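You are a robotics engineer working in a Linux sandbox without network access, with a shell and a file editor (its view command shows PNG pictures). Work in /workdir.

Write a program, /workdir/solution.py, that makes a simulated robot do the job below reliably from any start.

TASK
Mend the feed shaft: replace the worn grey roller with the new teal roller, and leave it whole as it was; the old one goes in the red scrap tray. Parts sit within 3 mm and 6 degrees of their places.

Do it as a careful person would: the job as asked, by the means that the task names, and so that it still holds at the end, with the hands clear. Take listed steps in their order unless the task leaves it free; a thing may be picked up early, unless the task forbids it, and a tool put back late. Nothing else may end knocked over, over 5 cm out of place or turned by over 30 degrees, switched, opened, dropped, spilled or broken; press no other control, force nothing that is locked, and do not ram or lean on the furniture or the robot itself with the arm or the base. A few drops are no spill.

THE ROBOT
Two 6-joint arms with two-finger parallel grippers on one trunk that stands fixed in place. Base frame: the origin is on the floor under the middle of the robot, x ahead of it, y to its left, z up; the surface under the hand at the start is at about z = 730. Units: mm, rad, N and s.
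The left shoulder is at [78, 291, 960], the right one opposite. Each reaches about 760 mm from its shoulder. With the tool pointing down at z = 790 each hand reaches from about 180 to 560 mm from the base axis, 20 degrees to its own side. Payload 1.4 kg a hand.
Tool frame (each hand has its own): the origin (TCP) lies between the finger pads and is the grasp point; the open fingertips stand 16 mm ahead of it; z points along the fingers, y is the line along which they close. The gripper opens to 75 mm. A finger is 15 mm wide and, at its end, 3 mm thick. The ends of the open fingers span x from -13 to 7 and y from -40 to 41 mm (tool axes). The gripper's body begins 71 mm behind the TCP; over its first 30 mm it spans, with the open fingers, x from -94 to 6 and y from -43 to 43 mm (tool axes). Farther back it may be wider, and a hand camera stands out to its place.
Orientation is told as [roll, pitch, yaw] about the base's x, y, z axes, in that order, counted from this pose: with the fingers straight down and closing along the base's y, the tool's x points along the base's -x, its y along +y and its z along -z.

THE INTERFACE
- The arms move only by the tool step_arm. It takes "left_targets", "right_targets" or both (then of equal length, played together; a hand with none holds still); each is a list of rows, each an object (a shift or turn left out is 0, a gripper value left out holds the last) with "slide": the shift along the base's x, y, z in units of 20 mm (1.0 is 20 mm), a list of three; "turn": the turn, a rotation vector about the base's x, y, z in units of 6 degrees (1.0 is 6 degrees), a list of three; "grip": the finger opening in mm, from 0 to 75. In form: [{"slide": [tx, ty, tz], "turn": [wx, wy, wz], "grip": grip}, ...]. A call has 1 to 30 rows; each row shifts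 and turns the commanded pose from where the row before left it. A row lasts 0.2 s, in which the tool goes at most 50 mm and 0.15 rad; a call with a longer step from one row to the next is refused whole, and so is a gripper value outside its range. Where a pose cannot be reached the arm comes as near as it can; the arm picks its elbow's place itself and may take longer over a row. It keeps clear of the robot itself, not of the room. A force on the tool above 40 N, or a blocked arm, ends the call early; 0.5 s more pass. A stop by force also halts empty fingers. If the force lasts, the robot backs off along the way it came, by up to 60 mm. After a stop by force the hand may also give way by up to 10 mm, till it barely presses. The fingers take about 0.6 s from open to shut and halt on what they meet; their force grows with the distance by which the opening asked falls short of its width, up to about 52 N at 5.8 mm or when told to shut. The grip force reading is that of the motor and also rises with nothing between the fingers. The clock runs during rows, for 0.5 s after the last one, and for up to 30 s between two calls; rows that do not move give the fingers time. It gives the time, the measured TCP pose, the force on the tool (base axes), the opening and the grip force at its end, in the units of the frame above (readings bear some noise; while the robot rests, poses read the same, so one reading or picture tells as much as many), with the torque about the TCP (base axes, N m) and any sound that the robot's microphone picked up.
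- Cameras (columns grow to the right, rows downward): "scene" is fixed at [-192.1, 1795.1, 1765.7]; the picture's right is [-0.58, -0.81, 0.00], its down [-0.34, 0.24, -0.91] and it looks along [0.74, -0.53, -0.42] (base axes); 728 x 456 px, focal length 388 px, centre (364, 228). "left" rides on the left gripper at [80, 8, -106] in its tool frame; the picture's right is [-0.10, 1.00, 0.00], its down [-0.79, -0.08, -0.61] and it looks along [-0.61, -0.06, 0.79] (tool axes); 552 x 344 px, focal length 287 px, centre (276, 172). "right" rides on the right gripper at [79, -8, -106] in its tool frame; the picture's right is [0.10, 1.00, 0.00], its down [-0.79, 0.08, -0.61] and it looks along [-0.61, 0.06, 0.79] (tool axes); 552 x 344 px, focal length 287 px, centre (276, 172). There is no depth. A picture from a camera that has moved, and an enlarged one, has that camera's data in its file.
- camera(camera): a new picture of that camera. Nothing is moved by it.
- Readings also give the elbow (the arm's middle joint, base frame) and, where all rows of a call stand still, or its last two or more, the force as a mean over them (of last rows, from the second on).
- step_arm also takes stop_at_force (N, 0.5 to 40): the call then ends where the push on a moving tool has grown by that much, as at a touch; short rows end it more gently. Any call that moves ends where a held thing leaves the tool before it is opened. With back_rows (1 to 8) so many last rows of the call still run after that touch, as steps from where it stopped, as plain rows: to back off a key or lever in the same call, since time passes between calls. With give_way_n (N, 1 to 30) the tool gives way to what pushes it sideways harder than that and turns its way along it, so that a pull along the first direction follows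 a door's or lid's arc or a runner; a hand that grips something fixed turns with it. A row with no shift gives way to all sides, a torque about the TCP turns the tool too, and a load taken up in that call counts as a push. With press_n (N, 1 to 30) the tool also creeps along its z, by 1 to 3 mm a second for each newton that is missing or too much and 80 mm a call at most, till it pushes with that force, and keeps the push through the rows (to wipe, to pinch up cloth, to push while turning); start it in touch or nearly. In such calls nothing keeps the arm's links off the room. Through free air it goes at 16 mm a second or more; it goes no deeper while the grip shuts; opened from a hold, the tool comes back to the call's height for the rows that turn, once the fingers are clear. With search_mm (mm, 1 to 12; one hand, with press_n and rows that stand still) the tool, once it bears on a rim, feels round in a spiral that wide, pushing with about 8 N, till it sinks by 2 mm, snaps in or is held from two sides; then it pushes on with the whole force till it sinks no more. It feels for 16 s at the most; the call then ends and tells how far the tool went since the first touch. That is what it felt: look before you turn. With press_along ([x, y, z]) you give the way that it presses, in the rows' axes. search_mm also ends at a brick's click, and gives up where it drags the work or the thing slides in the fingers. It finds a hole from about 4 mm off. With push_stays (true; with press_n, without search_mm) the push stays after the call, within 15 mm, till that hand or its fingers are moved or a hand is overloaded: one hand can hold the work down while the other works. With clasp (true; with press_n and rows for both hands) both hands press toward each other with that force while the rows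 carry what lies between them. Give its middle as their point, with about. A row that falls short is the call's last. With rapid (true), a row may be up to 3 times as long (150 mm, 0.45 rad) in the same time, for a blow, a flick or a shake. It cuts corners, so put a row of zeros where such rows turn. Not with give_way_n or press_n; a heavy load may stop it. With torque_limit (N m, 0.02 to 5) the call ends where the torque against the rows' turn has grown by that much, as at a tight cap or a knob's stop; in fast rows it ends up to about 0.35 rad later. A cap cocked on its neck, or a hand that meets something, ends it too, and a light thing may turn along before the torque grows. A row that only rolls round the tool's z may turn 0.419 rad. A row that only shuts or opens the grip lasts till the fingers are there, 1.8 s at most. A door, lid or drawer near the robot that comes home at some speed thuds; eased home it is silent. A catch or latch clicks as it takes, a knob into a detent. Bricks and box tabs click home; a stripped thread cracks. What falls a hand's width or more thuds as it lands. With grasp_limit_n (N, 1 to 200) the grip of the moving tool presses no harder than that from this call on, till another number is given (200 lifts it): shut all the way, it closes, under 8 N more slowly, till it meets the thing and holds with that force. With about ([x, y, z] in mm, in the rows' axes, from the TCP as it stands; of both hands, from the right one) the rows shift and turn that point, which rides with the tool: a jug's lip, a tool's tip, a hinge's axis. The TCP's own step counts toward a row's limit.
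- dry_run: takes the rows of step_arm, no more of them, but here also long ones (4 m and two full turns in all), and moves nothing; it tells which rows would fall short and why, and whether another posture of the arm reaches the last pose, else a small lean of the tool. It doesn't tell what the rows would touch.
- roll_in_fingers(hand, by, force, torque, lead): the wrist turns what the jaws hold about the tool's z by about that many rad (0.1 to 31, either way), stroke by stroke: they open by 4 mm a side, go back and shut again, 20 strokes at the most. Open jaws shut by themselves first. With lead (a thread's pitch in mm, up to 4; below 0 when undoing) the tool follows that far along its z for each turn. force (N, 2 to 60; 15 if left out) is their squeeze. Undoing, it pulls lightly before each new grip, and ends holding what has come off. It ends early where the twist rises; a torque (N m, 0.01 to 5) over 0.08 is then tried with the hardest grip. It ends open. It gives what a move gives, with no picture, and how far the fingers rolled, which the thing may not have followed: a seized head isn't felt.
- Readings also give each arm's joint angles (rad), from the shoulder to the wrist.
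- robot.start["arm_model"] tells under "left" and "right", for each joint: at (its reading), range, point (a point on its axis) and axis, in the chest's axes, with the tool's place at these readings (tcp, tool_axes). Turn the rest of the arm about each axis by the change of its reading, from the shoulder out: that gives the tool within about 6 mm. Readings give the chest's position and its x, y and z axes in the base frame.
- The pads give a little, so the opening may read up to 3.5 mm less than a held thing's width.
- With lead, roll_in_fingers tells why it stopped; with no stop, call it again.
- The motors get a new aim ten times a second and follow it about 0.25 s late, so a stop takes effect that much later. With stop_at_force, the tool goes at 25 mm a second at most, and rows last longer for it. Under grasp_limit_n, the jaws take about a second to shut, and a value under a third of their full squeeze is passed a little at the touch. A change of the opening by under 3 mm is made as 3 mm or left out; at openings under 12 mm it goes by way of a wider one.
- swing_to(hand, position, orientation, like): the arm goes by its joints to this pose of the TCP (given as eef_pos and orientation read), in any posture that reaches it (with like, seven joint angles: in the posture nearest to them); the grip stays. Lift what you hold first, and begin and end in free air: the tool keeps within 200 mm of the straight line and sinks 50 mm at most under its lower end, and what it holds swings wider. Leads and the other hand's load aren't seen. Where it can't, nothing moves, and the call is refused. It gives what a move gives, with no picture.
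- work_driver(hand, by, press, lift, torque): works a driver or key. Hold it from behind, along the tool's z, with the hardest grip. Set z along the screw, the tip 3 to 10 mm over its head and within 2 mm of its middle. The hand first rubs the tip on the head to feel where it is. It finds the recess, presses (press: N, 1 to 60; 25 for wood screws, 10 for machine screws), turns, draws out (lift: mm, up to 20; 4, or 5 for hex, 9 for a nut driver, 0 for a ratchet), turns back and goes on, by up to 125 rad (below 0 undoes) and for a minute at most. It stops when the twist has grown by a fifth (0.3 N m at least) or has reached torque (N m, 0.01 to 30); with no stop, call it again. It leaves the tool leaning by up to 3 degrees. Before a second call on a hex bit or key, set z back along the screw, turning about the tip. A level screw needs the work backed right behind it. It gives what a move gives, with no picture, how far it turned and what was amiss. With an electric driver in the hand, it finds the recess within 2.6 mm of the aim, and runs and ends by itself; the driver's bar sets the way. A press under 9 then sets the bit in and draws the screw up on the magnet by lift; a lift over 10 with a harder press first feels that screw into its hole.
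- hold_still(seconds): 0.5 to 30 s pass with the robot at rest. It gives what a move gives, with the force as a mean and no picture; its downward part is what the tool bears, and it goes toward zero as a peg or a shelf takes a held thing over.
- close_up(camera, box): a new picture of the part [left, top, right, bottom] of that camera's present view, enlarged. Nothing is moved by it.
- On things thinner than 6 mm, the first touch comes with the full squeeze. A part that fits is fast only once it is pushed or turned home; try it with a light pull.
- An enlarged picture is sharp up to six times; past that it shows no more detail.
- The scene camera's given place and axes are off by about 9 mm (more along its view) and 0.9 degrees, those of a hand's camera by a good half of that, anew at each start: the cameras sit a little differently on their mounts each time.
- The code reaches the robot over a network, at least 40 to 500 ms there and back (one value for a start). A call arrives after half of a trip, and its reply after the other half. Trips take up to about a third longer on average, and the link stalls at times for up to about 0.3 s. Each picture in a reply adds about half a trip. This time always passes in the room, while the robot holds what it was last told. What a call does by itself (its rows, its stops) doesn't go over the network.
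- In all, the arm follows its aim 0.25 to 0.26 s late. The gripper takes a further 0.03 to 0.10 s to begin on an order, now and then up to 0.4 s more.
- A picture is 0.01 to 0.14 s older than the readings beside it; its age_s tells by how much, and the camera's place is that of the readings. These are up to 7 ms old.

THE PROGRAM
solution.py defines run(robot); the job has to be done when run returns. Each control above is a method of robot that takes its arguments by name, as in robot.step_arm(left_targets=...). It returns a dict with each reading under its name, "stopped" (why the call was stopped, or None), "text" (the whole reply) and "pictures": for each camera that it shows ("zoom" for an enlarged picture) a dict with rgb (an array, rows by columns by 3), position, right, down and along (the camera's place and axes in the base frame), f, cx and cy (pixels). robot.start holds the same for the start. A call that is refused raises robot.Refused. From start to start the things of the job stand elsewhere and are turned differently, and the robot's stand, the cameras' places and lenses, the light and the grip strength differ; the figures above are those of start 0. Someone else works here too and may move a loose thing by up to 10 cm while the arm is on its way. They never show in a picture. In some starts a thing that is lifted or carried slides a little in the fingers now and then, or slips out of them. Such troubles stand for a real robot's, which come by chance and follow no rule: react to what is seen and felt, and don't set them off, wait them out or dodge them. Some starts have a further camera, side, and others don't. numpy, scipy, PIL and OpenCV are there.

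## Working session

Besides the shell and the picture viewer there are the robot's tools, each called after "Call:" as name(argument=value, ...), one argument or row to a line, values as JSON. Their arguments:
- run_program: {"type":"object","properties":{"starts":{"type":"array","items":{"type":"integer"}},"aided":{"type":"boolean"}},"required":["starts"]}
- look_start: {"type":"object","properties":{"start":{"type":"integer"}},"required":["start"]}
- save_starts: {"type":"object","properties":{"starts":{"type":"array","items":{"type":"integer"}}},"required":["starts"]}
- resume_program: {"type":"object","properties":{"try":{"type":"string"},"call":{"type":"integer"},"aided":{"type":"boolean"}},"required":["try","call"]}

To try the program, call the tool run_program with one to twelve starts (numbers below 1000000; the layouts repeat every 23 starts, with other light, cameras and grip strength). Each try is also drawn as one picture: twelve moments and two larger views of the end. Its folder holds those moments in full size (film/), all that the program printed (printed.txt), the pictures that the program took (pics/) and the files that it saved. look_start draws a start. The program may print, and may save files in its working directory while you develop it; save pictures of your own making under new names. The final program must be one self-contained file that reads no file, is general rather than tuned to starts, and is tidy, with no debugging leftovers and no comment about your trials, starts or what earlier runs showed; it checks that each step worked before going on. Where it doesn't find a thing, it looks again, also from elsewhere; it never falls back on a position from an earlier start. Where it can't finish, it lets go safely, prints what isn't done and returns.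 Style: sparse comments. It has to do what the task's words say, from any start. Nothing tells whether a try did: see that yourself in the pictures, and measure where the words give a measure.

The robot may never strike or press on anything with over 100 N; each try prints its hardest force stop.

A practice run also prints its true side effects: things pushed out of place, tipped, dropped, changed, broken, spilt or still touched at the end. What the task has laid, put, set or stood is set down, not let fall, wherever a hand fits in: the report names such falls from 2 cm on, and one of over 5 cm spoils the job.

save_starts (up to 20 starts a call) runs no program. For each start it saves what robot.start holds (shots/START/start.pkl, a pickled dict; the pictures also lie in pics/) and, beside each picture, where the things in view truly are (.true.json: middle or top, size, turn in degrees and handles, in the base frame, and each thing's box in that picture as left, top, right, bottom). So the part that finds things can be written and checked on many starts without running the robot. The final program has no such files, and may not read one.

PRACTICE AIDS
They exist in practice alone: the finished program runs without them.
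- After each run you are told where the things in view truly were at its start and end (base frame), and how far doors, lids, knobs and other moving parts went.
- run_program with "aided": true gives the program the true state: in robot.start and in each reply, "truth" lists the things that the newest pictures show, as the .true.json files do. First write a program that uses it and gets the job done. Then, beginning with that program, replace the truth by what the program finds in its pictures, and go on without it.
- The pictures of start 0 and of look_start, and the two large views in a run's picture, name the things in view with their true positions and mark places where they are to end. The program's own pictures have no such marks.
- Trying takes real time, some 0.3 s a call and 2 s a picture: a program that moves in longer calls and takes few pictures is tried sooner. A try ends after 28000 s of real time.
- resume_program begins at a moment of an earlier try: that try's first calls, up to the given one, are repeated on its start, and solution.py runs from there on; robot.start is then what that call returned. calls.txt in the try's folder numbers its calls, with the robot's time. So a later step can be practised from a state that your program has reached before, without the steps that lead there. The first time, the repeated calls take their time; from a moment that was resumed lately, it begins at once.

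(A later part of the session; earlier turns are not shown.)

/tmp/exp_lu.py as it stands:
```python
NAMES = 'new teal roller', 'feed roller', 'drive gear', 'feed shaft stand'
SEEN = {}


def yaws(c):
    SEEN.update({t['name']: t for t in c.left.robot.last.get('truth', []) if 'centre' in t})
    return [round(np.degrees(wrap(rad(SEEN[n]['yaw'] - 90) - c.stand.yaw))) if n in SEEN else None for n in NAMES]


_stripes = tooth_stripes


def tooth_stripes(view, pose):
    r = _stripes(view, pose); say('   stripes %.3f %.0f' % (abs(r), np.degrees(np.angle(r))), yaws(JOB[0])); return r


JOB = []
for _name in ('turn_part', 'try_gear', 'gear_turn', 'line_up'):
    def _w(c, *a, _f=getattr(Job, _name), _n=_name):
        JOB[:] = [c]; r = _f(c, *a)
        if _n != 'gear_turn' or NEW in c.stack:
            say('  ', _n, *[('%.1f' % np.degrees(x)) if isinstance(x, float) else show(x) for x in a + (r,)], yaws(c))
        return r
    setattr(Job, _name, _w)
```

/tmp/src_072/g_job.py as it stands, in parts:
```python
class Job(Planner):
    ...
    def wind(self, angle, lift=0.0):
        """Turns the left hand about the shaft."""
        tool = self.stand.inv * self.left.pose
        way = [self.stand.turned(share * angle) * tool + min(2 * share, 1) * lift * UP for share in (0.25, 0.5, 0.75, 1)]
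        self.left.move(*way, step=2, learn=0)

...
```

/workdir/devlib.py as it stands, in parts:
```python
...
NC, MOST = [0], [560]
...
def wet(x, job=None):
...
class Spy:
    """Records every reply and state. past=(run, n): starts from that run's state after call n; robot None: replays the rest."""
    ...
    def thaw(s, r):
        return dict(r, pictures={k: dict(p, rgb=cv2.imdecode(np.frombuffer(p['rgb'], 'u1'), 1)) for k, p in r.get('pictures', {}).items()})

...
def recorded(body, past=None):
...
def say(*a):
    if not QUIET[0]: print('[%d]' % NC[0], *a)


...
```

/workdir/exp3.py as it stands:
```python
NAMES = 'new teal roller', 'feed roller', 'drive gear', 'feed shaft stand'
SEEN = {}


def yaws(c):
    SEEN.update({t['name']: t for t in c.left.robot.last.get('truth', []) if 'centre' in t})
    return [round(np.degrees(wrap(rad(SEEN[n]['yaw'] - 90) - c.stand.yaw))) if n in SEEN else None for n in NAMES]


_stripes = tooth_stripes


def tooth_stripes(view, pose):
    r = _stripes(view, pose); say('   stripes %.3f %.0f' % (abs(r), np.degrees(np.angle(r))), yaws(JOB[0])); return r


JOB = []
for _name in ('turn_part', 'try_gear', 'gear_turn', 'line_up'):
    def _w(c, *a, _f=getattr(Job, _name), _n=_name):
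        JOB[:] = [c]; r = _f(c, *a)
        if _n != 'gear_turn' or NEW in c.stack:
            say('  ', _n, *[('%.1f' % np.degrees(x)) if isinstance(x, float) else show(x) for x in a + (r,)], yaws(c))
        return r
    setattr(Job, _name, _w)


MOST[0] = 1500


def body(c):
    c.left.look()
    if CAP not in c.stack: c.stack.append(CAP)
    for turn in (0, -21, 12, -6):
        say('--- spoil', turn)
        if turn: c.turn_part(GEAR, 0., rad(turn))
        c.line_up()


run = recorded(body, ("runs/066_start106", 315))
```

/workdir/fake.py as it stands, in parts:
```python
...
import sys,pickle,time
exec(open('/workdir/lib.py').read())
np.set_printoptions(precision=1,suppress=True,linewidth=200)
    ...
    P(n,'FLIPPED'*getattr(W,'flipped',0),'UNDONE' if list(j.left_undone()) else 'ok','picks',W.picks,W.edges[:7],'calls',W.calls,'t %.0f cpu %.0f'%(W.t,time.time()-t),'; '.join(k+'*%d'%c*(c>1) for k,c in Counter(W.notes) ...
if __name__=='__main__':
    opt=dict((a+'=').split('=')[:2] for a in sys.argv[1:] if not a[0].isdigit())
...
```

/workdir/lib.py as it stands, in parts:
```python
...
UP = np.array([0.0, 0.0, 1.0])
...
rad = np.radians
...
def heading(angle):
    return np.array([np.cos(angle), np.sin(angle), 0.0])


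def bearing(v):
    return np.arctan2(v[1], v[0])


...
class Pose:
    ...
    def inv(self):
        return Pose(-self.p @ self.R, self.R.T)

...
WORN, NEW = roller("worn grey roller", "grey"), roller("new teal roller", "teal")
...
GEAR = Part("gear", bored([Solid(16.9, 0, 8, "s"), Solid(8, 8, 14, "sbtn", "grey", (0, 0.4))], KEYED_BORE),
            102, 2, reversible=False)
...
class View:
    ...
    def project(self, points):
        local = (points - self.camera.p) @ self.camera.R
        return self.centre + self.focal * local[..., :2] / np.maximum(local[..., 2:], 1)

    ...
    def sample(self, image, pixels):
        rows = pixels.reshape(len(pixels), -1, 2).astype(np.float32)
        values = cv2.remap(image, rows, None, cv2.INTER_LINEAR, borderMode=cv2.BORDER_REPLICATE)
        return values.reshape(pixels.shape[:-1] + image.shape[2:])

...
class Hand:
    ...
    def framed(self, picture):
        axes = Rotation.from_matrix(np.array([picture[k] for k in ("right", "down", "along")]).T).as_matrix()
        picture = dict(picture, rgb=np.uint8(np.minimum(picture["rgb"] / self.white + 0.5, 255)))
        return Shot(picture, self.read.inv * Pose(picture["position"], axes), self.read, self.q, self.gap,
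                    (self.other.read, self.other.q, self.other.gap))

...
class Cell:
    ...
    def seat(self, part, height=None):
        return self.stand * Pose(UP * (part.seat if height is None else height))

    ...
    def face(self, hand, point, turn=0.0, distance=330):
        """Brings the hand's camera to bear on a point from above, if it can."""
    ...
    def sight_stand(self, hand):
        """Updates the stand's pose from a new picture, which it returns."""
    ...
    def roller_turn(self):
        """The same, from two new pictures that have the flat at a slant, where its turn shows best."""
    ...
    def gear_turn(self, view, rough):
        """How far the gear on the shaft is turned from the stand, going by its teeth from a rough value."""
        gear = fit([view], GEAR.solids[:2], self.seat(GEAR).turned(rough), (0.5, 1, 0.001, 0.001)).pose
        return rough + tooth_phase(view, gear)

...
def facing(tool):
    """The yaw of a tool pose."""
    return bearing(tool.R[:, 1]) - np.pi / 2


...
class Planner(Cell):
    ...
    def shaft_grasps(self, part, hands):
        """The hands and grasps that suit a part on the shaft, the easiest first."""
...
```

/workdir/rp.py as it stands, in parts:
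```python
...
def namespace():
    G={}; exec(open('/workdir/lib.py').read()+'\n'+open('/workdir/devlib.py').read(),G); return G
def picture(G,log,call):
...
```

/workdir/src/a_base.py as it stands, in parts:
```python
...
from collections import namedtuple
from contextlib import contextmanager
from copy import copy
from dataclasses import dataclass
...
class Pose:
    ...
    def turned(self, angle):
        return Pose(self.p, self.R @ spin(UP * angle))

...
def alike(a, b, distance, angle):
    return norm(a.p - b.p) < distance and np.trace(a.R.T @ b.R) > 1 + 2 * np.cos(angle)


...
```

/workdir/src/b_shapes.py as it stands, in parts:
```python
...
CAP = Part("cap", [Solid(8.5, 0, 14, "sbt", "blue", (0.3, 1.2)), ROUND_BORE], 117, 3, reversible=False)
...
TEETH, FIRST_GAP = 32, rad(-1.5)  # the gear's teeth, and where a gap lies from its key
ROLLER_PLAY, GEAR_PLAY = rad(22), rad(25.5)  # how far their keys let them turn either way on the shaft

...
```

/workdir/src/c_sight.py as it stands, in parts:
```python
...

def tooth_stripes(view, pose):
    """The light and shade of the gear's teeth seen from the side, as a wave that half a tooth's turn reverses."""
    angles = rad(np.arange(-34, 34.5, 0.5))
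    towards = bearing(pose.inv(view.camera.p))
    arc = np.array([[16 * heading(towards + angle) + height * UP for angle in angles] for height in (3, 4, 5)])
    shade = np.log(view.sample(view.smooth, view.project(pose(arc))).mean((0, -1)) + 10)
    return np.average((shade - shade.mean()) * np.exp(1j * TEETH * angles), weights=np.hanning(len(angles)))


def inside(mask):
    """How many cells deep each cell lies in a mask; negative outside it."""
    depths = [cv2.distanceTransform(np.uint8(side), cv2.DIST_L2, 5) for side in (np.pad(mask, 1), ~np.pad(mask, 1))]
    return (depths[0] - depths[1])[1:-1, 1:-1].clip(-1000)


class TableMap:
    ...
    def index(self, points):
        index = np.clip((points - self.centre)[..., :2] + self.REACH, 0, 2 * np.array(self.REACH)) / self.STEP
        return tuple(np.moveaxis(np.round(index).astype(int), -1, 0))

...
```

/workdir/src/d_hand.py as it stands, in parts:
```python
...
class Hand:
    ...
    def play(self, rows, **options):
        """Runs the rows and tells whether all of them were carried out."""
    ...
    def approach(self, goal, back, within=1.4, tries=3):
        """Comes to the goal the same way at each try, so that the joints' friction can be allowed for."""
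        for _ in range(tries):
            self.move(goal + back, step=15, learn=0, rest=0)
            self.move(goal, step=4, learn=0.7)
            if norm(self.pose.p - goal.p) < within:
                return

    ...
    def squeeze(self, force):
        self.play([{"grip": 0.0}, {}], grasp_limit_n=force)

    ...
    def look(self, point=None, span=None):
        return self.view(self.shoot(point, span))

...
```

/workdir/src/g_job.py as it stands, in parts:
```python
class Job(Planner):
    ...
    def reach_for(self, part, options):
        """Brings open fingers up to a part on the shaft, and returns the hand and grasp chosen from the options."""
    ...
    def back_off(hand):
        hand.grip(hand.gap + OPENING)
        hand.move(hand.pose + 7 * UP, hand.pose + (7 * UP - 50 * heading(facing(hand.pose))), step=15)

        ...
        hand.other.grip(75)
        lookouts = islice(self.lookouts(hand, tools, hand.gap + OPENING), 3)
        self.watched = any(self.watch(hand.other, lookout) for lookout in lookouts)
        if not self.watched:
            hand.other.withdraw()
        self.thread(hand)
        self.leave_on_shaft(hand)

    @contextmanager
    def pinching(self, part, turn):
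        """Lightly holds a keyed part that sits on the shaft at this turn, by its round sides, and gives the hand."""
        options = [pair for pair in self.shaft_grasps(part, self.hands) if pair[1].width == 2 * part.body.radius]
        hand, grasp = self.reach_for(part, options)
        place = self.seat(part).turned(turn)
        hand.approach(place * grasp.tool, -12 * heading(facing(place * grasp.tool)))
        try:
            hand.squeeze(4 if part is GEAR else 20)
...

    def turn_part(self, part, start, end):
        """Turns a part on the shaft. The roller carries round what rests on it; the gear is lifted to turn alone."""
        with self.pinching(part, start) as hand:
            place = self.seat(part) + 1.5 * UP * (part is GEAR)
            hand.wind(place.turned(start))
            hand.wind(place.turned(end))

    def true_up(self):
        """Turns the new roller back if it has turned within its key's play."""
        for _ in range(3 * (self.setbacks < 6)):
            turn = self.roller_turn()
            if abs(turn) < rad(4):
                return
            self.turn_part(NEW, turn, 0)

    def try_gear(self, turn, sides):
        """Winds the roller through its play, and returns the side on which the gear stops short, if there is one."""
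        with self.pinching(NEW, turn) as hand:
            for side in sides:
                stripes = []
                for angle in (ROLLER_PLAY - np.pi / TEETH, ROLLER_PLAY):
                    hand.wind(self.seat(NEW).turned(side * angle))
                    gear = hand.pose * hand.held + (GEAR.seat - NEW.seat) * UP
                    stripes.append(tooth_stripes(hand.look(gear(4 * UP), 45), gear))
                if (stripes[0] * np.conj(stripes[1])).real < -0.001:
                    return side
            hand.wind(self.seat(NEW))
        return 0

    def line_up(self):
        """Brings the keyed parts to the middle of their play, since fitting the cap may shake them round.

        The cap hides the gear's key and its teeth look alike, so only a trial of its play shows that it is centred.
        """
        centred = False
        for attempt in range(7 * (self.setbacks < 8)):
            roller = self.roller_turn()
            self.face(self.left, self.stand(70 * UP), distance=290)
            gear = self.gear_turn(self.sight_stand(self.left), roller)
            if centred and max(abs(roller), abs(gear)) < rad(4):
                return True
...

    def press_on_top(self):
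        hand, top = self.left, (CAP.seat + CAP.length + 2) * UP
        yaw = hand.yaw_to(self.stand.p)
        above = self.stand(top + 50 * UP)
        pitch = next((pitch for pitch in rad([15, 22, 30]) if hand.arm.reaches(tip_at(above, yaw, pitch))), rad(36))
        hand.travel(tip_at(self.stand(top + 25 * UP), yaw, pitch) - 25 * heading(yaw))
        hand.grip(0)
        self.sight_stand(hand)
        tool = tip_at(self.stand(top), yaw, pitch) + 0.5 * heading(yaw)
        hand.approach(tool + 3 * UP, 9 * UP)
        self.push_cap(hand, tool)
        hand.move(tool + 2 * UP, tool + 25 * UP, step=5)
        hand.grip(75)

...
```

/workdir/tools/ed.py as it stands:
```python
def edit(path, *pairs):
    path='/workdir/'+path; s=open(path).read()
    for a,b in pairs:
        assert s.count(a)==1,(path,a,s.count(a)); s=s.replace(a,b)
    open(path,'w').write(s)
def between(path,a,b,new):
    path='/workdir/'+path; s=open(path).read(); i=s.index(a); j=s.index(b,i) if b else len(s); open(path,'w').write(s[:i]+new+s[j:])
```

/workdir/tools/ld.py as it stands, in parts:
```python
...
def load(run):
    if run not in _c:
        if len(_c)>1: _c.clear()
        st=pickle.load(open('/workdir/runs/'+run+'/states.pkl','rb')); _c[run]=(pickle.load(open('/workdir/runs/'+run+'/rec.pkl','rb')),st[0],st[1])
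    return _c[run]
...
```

Call:
resume_program(
  try="066_start106",
  call=315,
  aided=true,
)

```text
start 106: the program ran to its end; ended at 1147 s after 300 calls; force stops 0; side effects: none; picture: runs/074_start106/film.png
truly, at the start (base frame, mm): feed shaft stand middle [473.0, 148.0, 792.0], turned -91.0 degrees; new teal roller middle [398.0, -24.0, 754.0], turned 161.0 degrees; shaft spacer middle [473.0, 148.0, 798.0], turned -91.0 degrees; feed roller middle [473.0, 148.0, 819.0], turned -91.0 degrees; drive gear middle [473.0, 148.0, 839.0], turned -91.0 degrees; retaining cap middle [473.0, 148.0, 854.0], turned -91.0 degrees; worn grey roller middle [476.0, 148.0, 775.0], turned -91.0 degrees; scrap top [422.0, 336.0, 734.0], turned -95.0 degrees; roller board middle [380.0, -96.0, 734.0], turned -73.0 degrees; red scrap tray middle [422.0, 336.0, 746.0], turned -95.0 degrees; feed shaft leaflet middle [665.0, 167.0, 863.0], turned -95.0 degrees
truly, at the end (base frame, mm): feed shaft stand middle [473.0, 149.0, 792.0], turned -90.0 degrees; bronze bush middle [474.0, 149.0, 755.0], turned -99.0 degrees; new teal roller middle [477.0, 149.0, 775.0], turned -89.0 degrees; shaft spacer middle [474.0, 149.0, 798.0], turned -89.0 degrees; feed roller middle [474.0, 149.0, 819.0], turned -86.0 degrees; drive gear middle [473.0, 149.0, 839.0], turned -97.0 degrees; retaining cap middle [473.0, 149.0, 854.0], turned -94.0 degrees; worn grey roller middle [423.0, 338.0, 749.0], turned -63.0 degrees; scrap top [424.0, 336.0, 734.0], turned -95.0 degrees; red scrap tray middle [424.0, 336.0, 746.0], turned -95.0 degrees; feed shaft leaflet middle [665.0, 167.0, 863.0], turned -95.0 degrees; roller board middle [381.0, -96.0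, 734.0], turned -73.0 degrees
```

```bash
cd /workdir; cat runs/074_start106/log.txt; ls runs/074_start106/pics | tail -50
```

```text
[316] --- spoil 0
[319]    flat_turn -1.6
[322]    flat_turn -2.2
[324]    gear_turn View -1.9 -0.3 [0, 4, 1, 2]
[332]    stripes 0.079 172 [18, 23, 20, 2]
[334]    stripes 0.033 174 [24, 28, 25, 2]
[336]    stripes 0.040 -87 [-13, -9, -11, 2]
[338]    stripes 0.050 -96 [-19, -14, -17, 2]
[341]    try_gear -1.9 tuple 0 [2, 6, 3, 2]
[344]    flat_turn -0.3
[347]    flat_turn 0.1
[349]    gear_turn View -0.1 1.7 [2, 6, 3, 2]
[349]    line_up True [2, 6, 3, 2]
[349] --- spoil -21
[359]    turn_part gear 0.0 -21.0 None [2, 6, -19, 2]
[362]    flat_turn 0.5
[365]    flat_turn -0.1
[367]    gear_turn View 0.2 2.4 [2, 6, -19, 2]
[375]    stripes 0.012 -81 [20, 24, -1, 2]
[377]    stripes 0.025 -98 [25, 29, 4, 2]
[379]    stripes 0.021 -97 [-12, -7, -25, 2]
[381]    stripes 0.021 86 [-17, -12, -25, 2]
[384]    try_gear 0.2 tuple 0 [3, 8, -19, 2]
[387]    flat_turn 1.9
[390]    flat_turn 1.5
[392]    gear_turn View 1.7 2.0 [3, 8, -19, 2]
[392]    line_up True [3, 8, -19, 2]
[392] --- spoil 12
[404]    turn_part gear 0.0 12.0 None [4, 8, -7, 2]
[407]    flat_turn 1.8
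[410]    flat_turn 1.4
[412]    gear_turn View 1.6 2.4 [4, 8, -7, 2]
[420]    stripes 0.025 141 [18, 23, 7, 2]
[422]    stripes 0.033 80 [24, 29, 13, 2]
[424]    stripes 0.042 -50 [-12, -8, -23, 2]
[426]    stripes 0.025 0 [-18, -13, -25, 2]
[429]    try_gear 1.6 tuple 0 [2, 7, -6, 2]
[432]    flat_turn 0.7
[435]    flat_turn 0.1
[437]    gear_turn View 0.4 3.6 [2, 7, -6, 2]
[437]    line_up True [2, 7, -6, 2]
[437] --- spoil -6
[447]    turn_part gear 0.0 -6.0 None [2, 7, -11, 2]
[450]    flat_turn 1.1
[453]    flat_turn 0.3
[455]    gear_turn View 0.7 -1.6 [2, 7, -11, 2]
[465]    stripes 0.019 124 [19, 23, 5, 2]
[467]    stripes 0.028 35 [24, 29, 11, 2]
[469]    stripes 0.034 -72 [-13, -8, -23, 2]
[471]    stripes 0.021 62 [-18, -13, -24, 2]
[474]    try_gear 0.7 tuple 0 [2, 7, -5, 2]
[477]    flat_turn 0.3
[480]    flat_turn 0.1
[482]    gear_turn View 0.2 5.1 [2, 7, -5, 2]
[492]    turn_part gear 5.1 0.2 None [1, 5, -9, 2]
[495]    flat_turn -1.0
[498]    flat_turn -1.2
[500]    gear_turn View -1.1 0.1 [1, 5, -9, 2]
[510]    stripes 0.015 -111 [18, 21, 7, 2]
[512]    stripes 0.004 58 [23, 27, 13, 2]
[514]    stripes 0.042 23 [-14, -10, -23, 2]
[516]    stripes 0.025 138 [-19, -15, -24, 2]
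[519]    try_gear -1.1 tuple 0 [2, 5, -5, 2]
[522]    flat_turn 0.0
[525]    flat_turn -0.4
[527]    gear_turn View -0.2 4.1 [2, 5, -5, 2]
[539]    turn_part gear 4.1 -0.2 None [1, 4, -9, 2]
[542]    flat_turn -0.9
[545]    flat_turn -1.1
[547]    gear_turn View -1.0 0.7 [1, 4, -9, 2]
[555]    stripes 0.022 -9 [19, 22, 10, 2]
[557]    stripes 0.016 -32 [25, 28, 15, 2]
[559]    stripes 0.068 144 [-13, -9, -21, 2]
[561]    stripes 0.039 -114 [-18, -14, -24, 2]
[564]    try_gear -1.0 tuple 0 [3, 7, -3, 2]
[567]    flat_turn 1.2
[570]    flat_turn 0.7
[572]    gear_turn View 1.0 6.1 [3, 7, -3, 2]
[584]    turn_part gear 6.1 1.0 None [3, 6, -8, 2]
[587]    flat_turn 1.4
[590]    flat_turn 1.3
[592]    gear_turn View 1.3 1.1 [3, 6, -8, 2]
[600]    stripes 0.017 179 [18, 21, 7, 2]
[602]    stripes 0.021 147 [24, 27, 13, 2]
[604]    stripes 0.046 -61 [-13, -10, -23, 2]
[606]    stripes 0.026 76 [-18, -15, -24, 2]
[609]    try_gear 1.3 tuple 0 [3, 6, -5, 2]
[612]    flat_turn 0.8
[615]    flat_turn 0.4
[615]    line_up False [3, 6, -5, 2]
[615] cpu 12 MB 209
583_zoom.json
583_zoom.png
585_zoom.json
585_zoom.png
589_zoom.json
589_zoom.png
601_zoom.json
601_zoom.png
604_zoom.json
604_zoom.png
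606_zoom.json
606_zoom.png
609_zoom.json
609_zoom.png
614_zoom.json
614_zoom.png
616_zoom.json
616_zoom.png
619_zoom.json
619_zoom.png
621_zoom.json
621_zoom.png
627_zoom.json
627_zoom.png
630_zoom.json
630_zoom.png
632_zoom.json
632_zoom.png
635_zoom.json
635_zoom.png
647_zoom.json
647_zoom.png
651_zoom.json
651_zoom.png
653_zoom.json
653_zoom.png
656_zoom.json
656_zoom.png
661_zoom.json
661_zoom.png
663_zoom.json
663_zoom.png
665_zoom.json
665_zoom.png
667_zoom.json
667_zoom.png
673_zoom.json
673_zoom.png
676_zoom.json
676_zoom.png
```

```bash
cd /workdir && cat > /tmp/s1.py <<'E'
import pickle, cv2, numpy as np, re, sys
run=sys.argv[1]
log=pickle.load(open(f'runs/{run}/rec.pkl','rb'))
ns=[int(m) for m in re.findall(r'\[(\d+)\]\s+stripes',open(f'runs/{run}/log.txt').read())]
ims=[]
for n in ns[:12]:
    p=log[n][2]['pictures']['zoom']; im=cv2.imdecode(np.frombuffer(p['rgb'],'u1'),1)[...,::-1].copy()
    im=cv2.resize(im,(414,258)); cv2.putText(im,str(n),(5,20),0,.7,(0,0,255),2); ims.append(im)
cv2.imwrite('/tmp/s1.png',np.vstack([np.hstack(ims[i:i+4]) for i in range(0,len(ims),4)]))
E
python3 /tmp/s1.py 074_start106
```

```text
(no output)
```

View /tmp/s1.png

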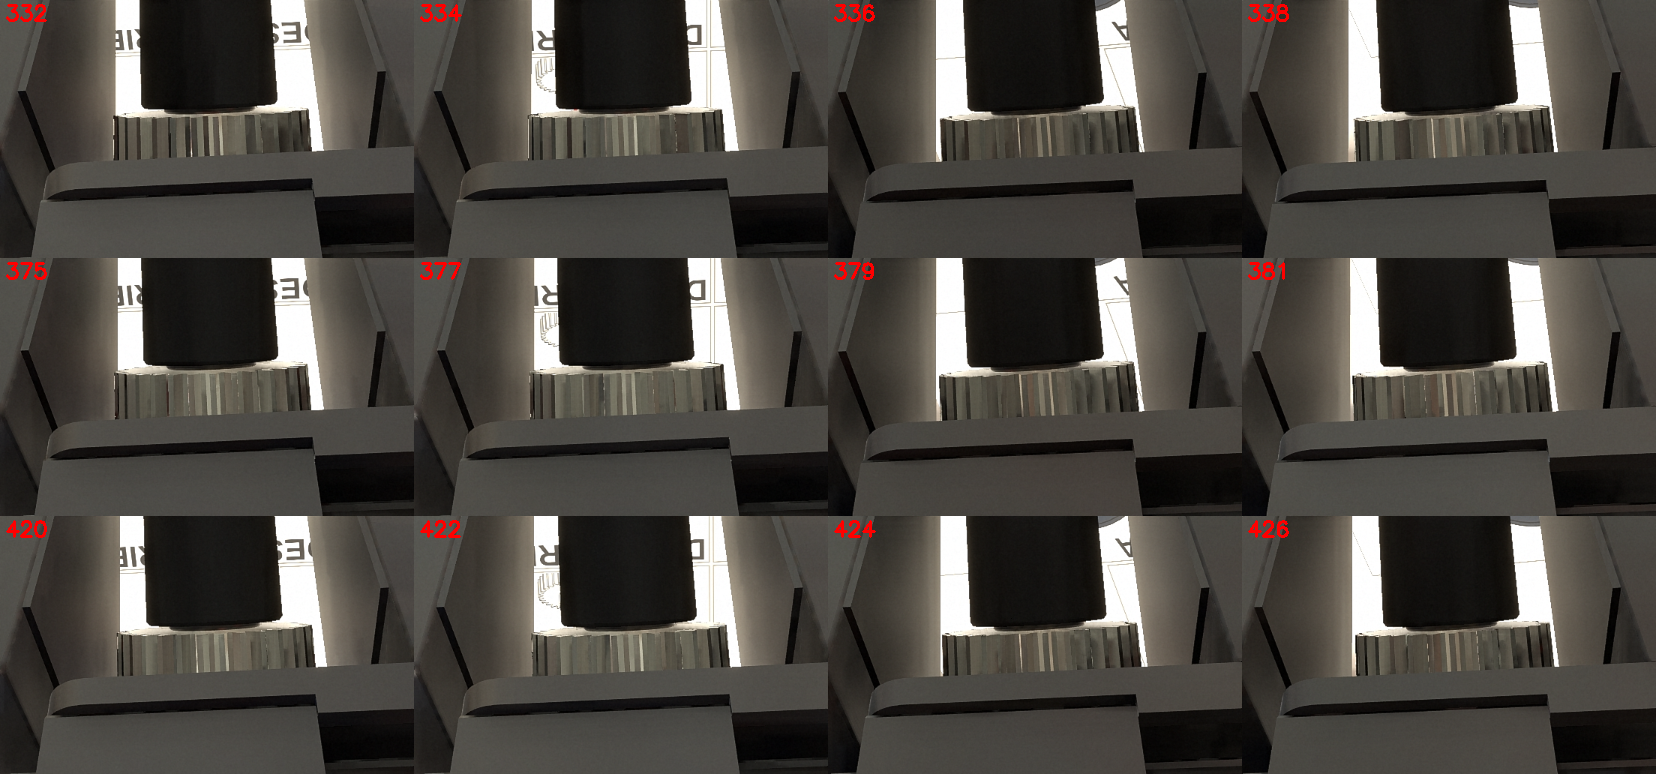

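```bash
cd /workdir && cat /tmp/ld.py; cat > /tmp/s2.py <<'E'
import sys,re; sys.path.insert(0,'/workdir')
exec(open('/workdir/lib.py').read()); exec(open('/workdir/devlib.py').read())
import matplotlib
E
python3 -c "import matplotlib" 2>&1; cat > /tmp/s2.py <<'E'
import sys,re
exec(open('/workdir/lib.py').read()); exec(open('/workdir/devlib.py').read())
def load(run):
    log=pickle.load(open(f'runs/{run}/rec.pkl','rb')); states=pickle.load(open(f'runs/{run}/states.pkl','rb'))[0]
    spy=Spy(None,(run,0)); c=spy.job; out=[]
    for n,g in re.findall(r'\[(\d+)\]\s+stripes.*\[\S+, \S+, (\S+), \S+\]',open(f'runs/{run}/log.txt').read()):
        n=int(n)
        for o,d in zip((c,c.left,c.right),states[n]): o.__dict__.update(wet(d,c))
        hand=c.left if log[n][1]['camera']=='left' else c.right
        view=hand.view(hand.framed(spy.thaw(log[n][2])['pictures']['zoom']))
        out.append((n,int(g),view,hand.pose*hand.held+(GEAR.seat-NEW.seat)*UP))
    return out
if __name__=='__main__':
    D=load('074_start106'); rows=[]
    for n,g,view,pose in D:
        angles=rad(np.arange(-70,70,0.125)); t=bearing(pose.inv(view.camera.p))
        arc=np.array([[16*heading(t+a)+h*UP for a in angles] for h in np.arange(-2,10,.5)])
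        im=view.sample(view.smooth,view.project(pose(arc)))[...,::-1].astype('u1').copy()
        im=cv2.convertScaleAbs(im,alpha=1.6); cv2.putText(im,'%d %d'%(n,g),(2,16),0,.5,(0,0,255),1); rows.append(im)
        if len(rows)%3==2: rows.append(np.zeros((10,)+im.shape[1:],'u1')+255)
    cv2.imwrite('/tmp/s2.png',np.vstack(rows))
E
python3 /tmp/s2.py
```

```text
import sys,pickle,numpy as np,cv2
sys.path.insert(0,'/workdir'); import rp
G=rp.namespace(); globals().update({k:v for k,v in G.items() if not k.startswith('__')})
fit=G['_fit']
_c={}
def load(run):
    if run not in _c:
        if len(_c)>1: _c.clear()
        st=pickle.load(open('/workdir/runs/'+run+'/states.pkl','rb')); _c[run]=(pickle.load(open('/workdir/runs/'+run+'/rec.pkl','rb')),st[0],st[1])
    return _c[run]
def views_at(run,call,k=0):
    log,states,fits=load(run); n,vs,shape,pose,q,share=[f for f in fits if f[0]==call][k]
    return [View(rp.picture(G,log,c),wet(cam),list(b)) for c,cam,b in vs],wet(shape),wet(pose)
def job_at(run,n):
    log,states,fits=load(run); n=max(k for k in states if k<=n)
    class R: start=Spy.thaw(None,log[0][2]); Refused=KeyError; mark=staticmethod(lambda:None)
    c=Job(R)
    for o,d in zip((c,c.left,c.right),states[n]): o.__dict__.update({k:v for k,v in wet(d,c).items() if k!='squeeze'})
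    return c
def view_of(run,call):
    log=load(run)[0]; c=job_at(run,call); h=getattr(c,log[call][1]['camera'])
    return h.view(h.framed(rp.picture(G,log,call)))
import re
RUNS=['042_start%d'%s for s in (4,6,7,8,11,14,15,16,17,19,32,41)]
def events(run,name):
    return [(int(m.group(1)),l.strip()) for l in open('/workdir/runs/'+run+'/printed.txt') if (m:=re.match(r'\[(\d+)\] +'+name+r'\b',l))]
def replayer(run,n):
    """job in its state after call n, whose picture calls return the following recorded pictures"""
    log=load(run)[0]; c=job_at(run,n); pos=[n]
    def nxt(**k):
        pos[0]+=1
        while log[pos[0]][0]=='step_arm': pos[0]+=1
        return {'pictures':{list(log[pos[0]][2]['pictures'])[0]:rp.picture(G,log,pos[0])}}
    class R: camera=close_up=staticmethod(nxt); mark=staticmethod(lambda:None)
    for h in c.hands:
        h.robot=R; h.note([r for nm,k,r in log[:n+1] if nm=='step_arm'][-1])
    R.job=c; G['FITS'].clear(); G['QUIET'][0]=True
    return c
def label(im,t,x=1):
    m=int(im.shape[1]*(1-x)/2); im=im[:,m:im.shape[1]-m].copy(); cv2.putText(im,t,(3,14),0,.5,(0,255,255)); return im
def last_fit(k=-1):
    n,vs,shape,r=G['FITS'][k]; return vs,shape,r
Traceback (most recent call last):
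  File "<string>", line 1, in <module>
    import matplotlib
ModuleNotFoundError: No module named 'matplotlib'Traceback (most recent call last):
  File "/tmp/s2.py", line 14, in <module>
    D=load('074_start106'); rows=[]
  File "/tmp/s2.py", line 5, in load
    spy=Spy(None,(run,0)); c=spy.job; out=[]
  File "<string>", line 74, in __init__
FileNotFoundError: [Errno 2] No such file or directory: '/workdir/074_start106/rec.pkl'
```

View /tmp/s2.png

```text
The path /tmp/s2.png does not exist. Please provide a valid path.
```

```bash
cd /workdir && sed -i "s|Spy(None,(run,0))|Spy(None,('runs/'+run,0))|" /tmp/s2.py && python3 /tmp/s2.py
```

```text
(no output)
```

View /tmp/s2.png

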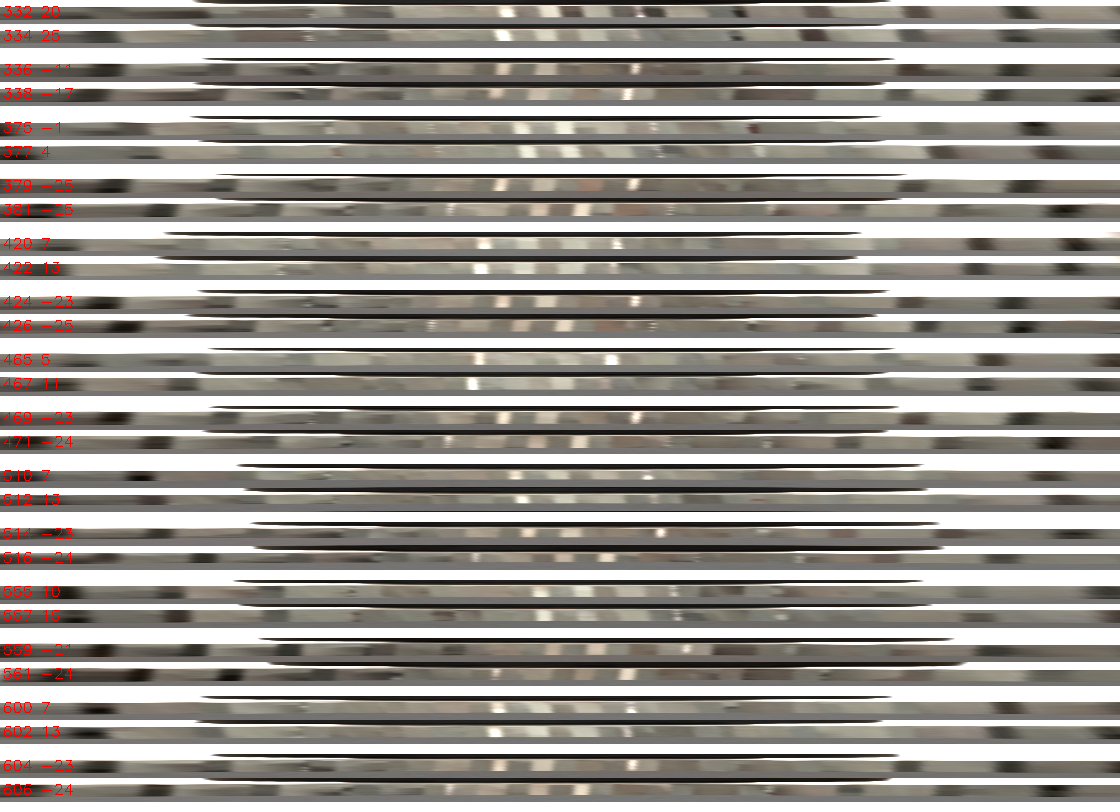

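```bash
cd /workdir && python3 - <<'E'
exec(open('/tmp/ed.py').read())
between('src/c_sight.py', 'def tooth_stripes(view, pose):', 'def inside(mask):', '')
edit('src/a_base.py', ('from contextlib import contextmanager\n', ''))
edit('src/b_shapes.py', ('rad(22), rad(25.5)', 'rad(22), rad(28)'))
between('src/g_job.py', '    @contextmanager', '    def press_on_top(self):', '''    def turn_part(self, part, start, end):
        """Turns a part on the shaft. The roller carries round what rests on it; the gear is lifted to turn alone."""
        by_round = [pair for pair in self.shaft_grasps(part, self.hands) if pair[1].width == 2 * part.body.radius]
        hand, grasp = self.reach_for(part, by_round)
        place = self.seat(part).turned(start)
        hand.approach(place * grasp.tool, -12 * heading(facing(place * grasp.tool)))
        try:
            hand.squeeze(4 if part is GEAR else 20)
            hand.held = hand.pose.inv * place
            if part is GEAR:
                place += 1.5 * UP
                hand.wind(place)
            hand.wind(place.turned(end - start))
        finally:
            self.back_off(hand)

    def true_up(self):
        """Turns the new roller back if it has turned within its key's play."""
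        for _ in range(3 * (self.setbacks < 6)):
            turn = self.roller_turn()
            if abs(turn) < rad(4):
                return
            self.turn_part(NEW, turn, 0)

    def line_up(self):
        """Brings the keyed parts to the middle of their play, since fitting the cap may shake them round.

        The cap hides the gear's key and its teeth look alike. So the gear is set ahead of the roller, is carried by
        it to the end of its play, and from there is set back by a known angle.
        """
        turn = self.roller_turn()
        for _ in range(3 * (self.setbacks < 8)):
            self.turn_part(NEW, turn, ROLLER_PLAY)
            self.turn_part(GEAR, 0, -rad(17))
            self.turn_part(NEW, self.roller_turn(), -ROLLER_PLAY)
            self.turn_part(GEAR, 0, GEAR_PLAY - ROLLER_PLAY)
            self.turn_part(NEW, -ROLLER_PLAY, 0)
            turn = self.roller_turn()
            self.face(self.left, self.stand(70 * UP), distance=290)
            if max(abs(turn), abs(self.gear_turn(self.sight_stand(self.left), 0))) < rad(4):
                return True
        self.true_up()
        return False

''')
s=open('/tmp/exp_lu.py').read()
i=s.index('_stripes = '); j=s.index('JOB = []')
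s=s[:i]+s[j:]; s=s.replace("'try_gear', ","")
open('/tmp/exp_lu.py','w').write(s)
E
cat /tmp/exp_lu.py > exp3.py; cat >> exp3.py <<'E'


MOST[0] = 500


def body(c):
    c.left.look()
    if CAP not in c.stack: c.stack.append(CAP)
    for turn in (-20, 0):
        say('--- spoil', turn)
        if turn: c.turn_part(GEAR, 0., rad(turn))
        c.line_up()


run = recorded(body, ("runs/066_start106", 315))
E
./build.sh devlib.py exp3.py
```

```text
(no output)
```

Call:
resume_program(
  try="066_start106",
  call=315,
  aided=true,
)

```text
start 106: the program ran to its end; ended at 884 s after 152 calls; force stops 0; side effects: none; picture: runs/075_start106/film.png
truly, at the start (base frame, mm): feed shaft stand middle [473.0, 148.0, 792.0], turned -91.0 degrees; new teal roller middle [398.0, -24.0, 754.0], turned 161.0 degrees; shaft spacer middle [473.0, 148.0, 798.0], turned -91.0 degrees; feed roller middle [473.0, 148.0, 819.0], turned -91.0 degrees; drive gear middle [473.0, 148.0, 839.0], turned -91.0 degrees; retaining cap middle [473.0, 148.0, 854.0], turned -91.0 degrees; worn grey roller middle [476.0, 148.0, 775.0], turned -91.0 degrees; scrap top [422.0, 336.0, 734.0], turned -95.0 degrees; roller board middle [380.0, -96.0, 734.0], turned -73.0 degrees; red scrap tray middle [422.0, 336.0, 746.0], turned -95.0 degrees; feed shaft leaflet middle [665.0, 167.0, 863.0], turned -95.0 degrees
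truly, at the end (base frame, mm): feed shaft stand middle [473.0, 149.0, 792.0], turned -90.0 degrees; bronze bush middle [474.0, 149.0, 755.0], turned -74.0 degrees; new teal roller middle [477.0, 148.0, 775.0], turned -90.0 degrees; shaft spacer middle [473.0, 149.0, 798.0], turned -89.0 degrees; feed roller middle [473.0, 149.0, 819.0], turned -85.0 degrees; drive gear middle [473.0, 148.0, 839.0], turned -89.0 degrees; retaining cap middle [473.0, 149.0, 854.0], turned -94.0 degrees; worn grey roller middle [423.0, 338.0, 749.0], turned -63.0 degrees; scrap top [424.0, 336.0, 734.0], turned -95.0 degrees; red scrap tray middle [424.0, 336.0, 746.0], turned -95.0 degrees; feed shaft leaflet middle [665.0, 167.0, 863.0], turned -95.0 degrees; roller board middle [381.0, -96.0, 734.0], turned -73.0 degrees
```

```bash
cd /workdir; cat runs/075_start106/log.txt
```

```text
[316] --- spoil -20
[327]    turn_part gear 0.0 -20.0 None [0, 4, -18, 2]
[330]    flat_turn -1.7
[333]    flat_turn -2.3
[344]    turn_part teal -2.0 22.0 None [23, 27, 5, 2]
[354]    turn_part gear 0 -17.0 None [23, 27, -12, 2]
[357]    flat_turn 22.0
[360]    flat_turn 20.9
[369]    turn_part teal 21.5 -22.0 None [-20, -15, -28, 2]
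[379]    turn_part gear 0 6.0 None [-20, -15, -23, 2]
[388]    turn_part teal -22.0 0 None [3, 7, 0, 2]
[391]    flat_turn 1.4
[394]    flat_turn 0.8
[396]    gear_turn View 0 -1.7 [3, 7, 0, 2]
[396]    line_up True [3, 7, 0, 2]
[396] --- spoil 0
[399]    flat_turn 2.3
[402]    flat_turn 0.9
[411]    turn_part teal 1.6 22.0 None [22, 26, 19, 2]
[423]    turn_part gear 0 -17.0 None [18, 22, 3, 2]
[426]    flat_turn 16.9
[429]    flat_turn 16.1
[438]    turn_part teal 16.5 -22.0 None [-20, -14, -25, 2]
[450]    turn_part gear 0 6.0 None [-20, -14, -18, 2]
[459]    turn_part teal -22.0 0 None [2, 7, 3, 2]
[462]    flat_turn 0.2
[465]    flat_turn -0.1
[467]    gear_turn View 0 1.6 [2, 7, 3, 2]
[467]    line_up True [2, 7, 3, 2]
[467] cpu 5 MB 192
```

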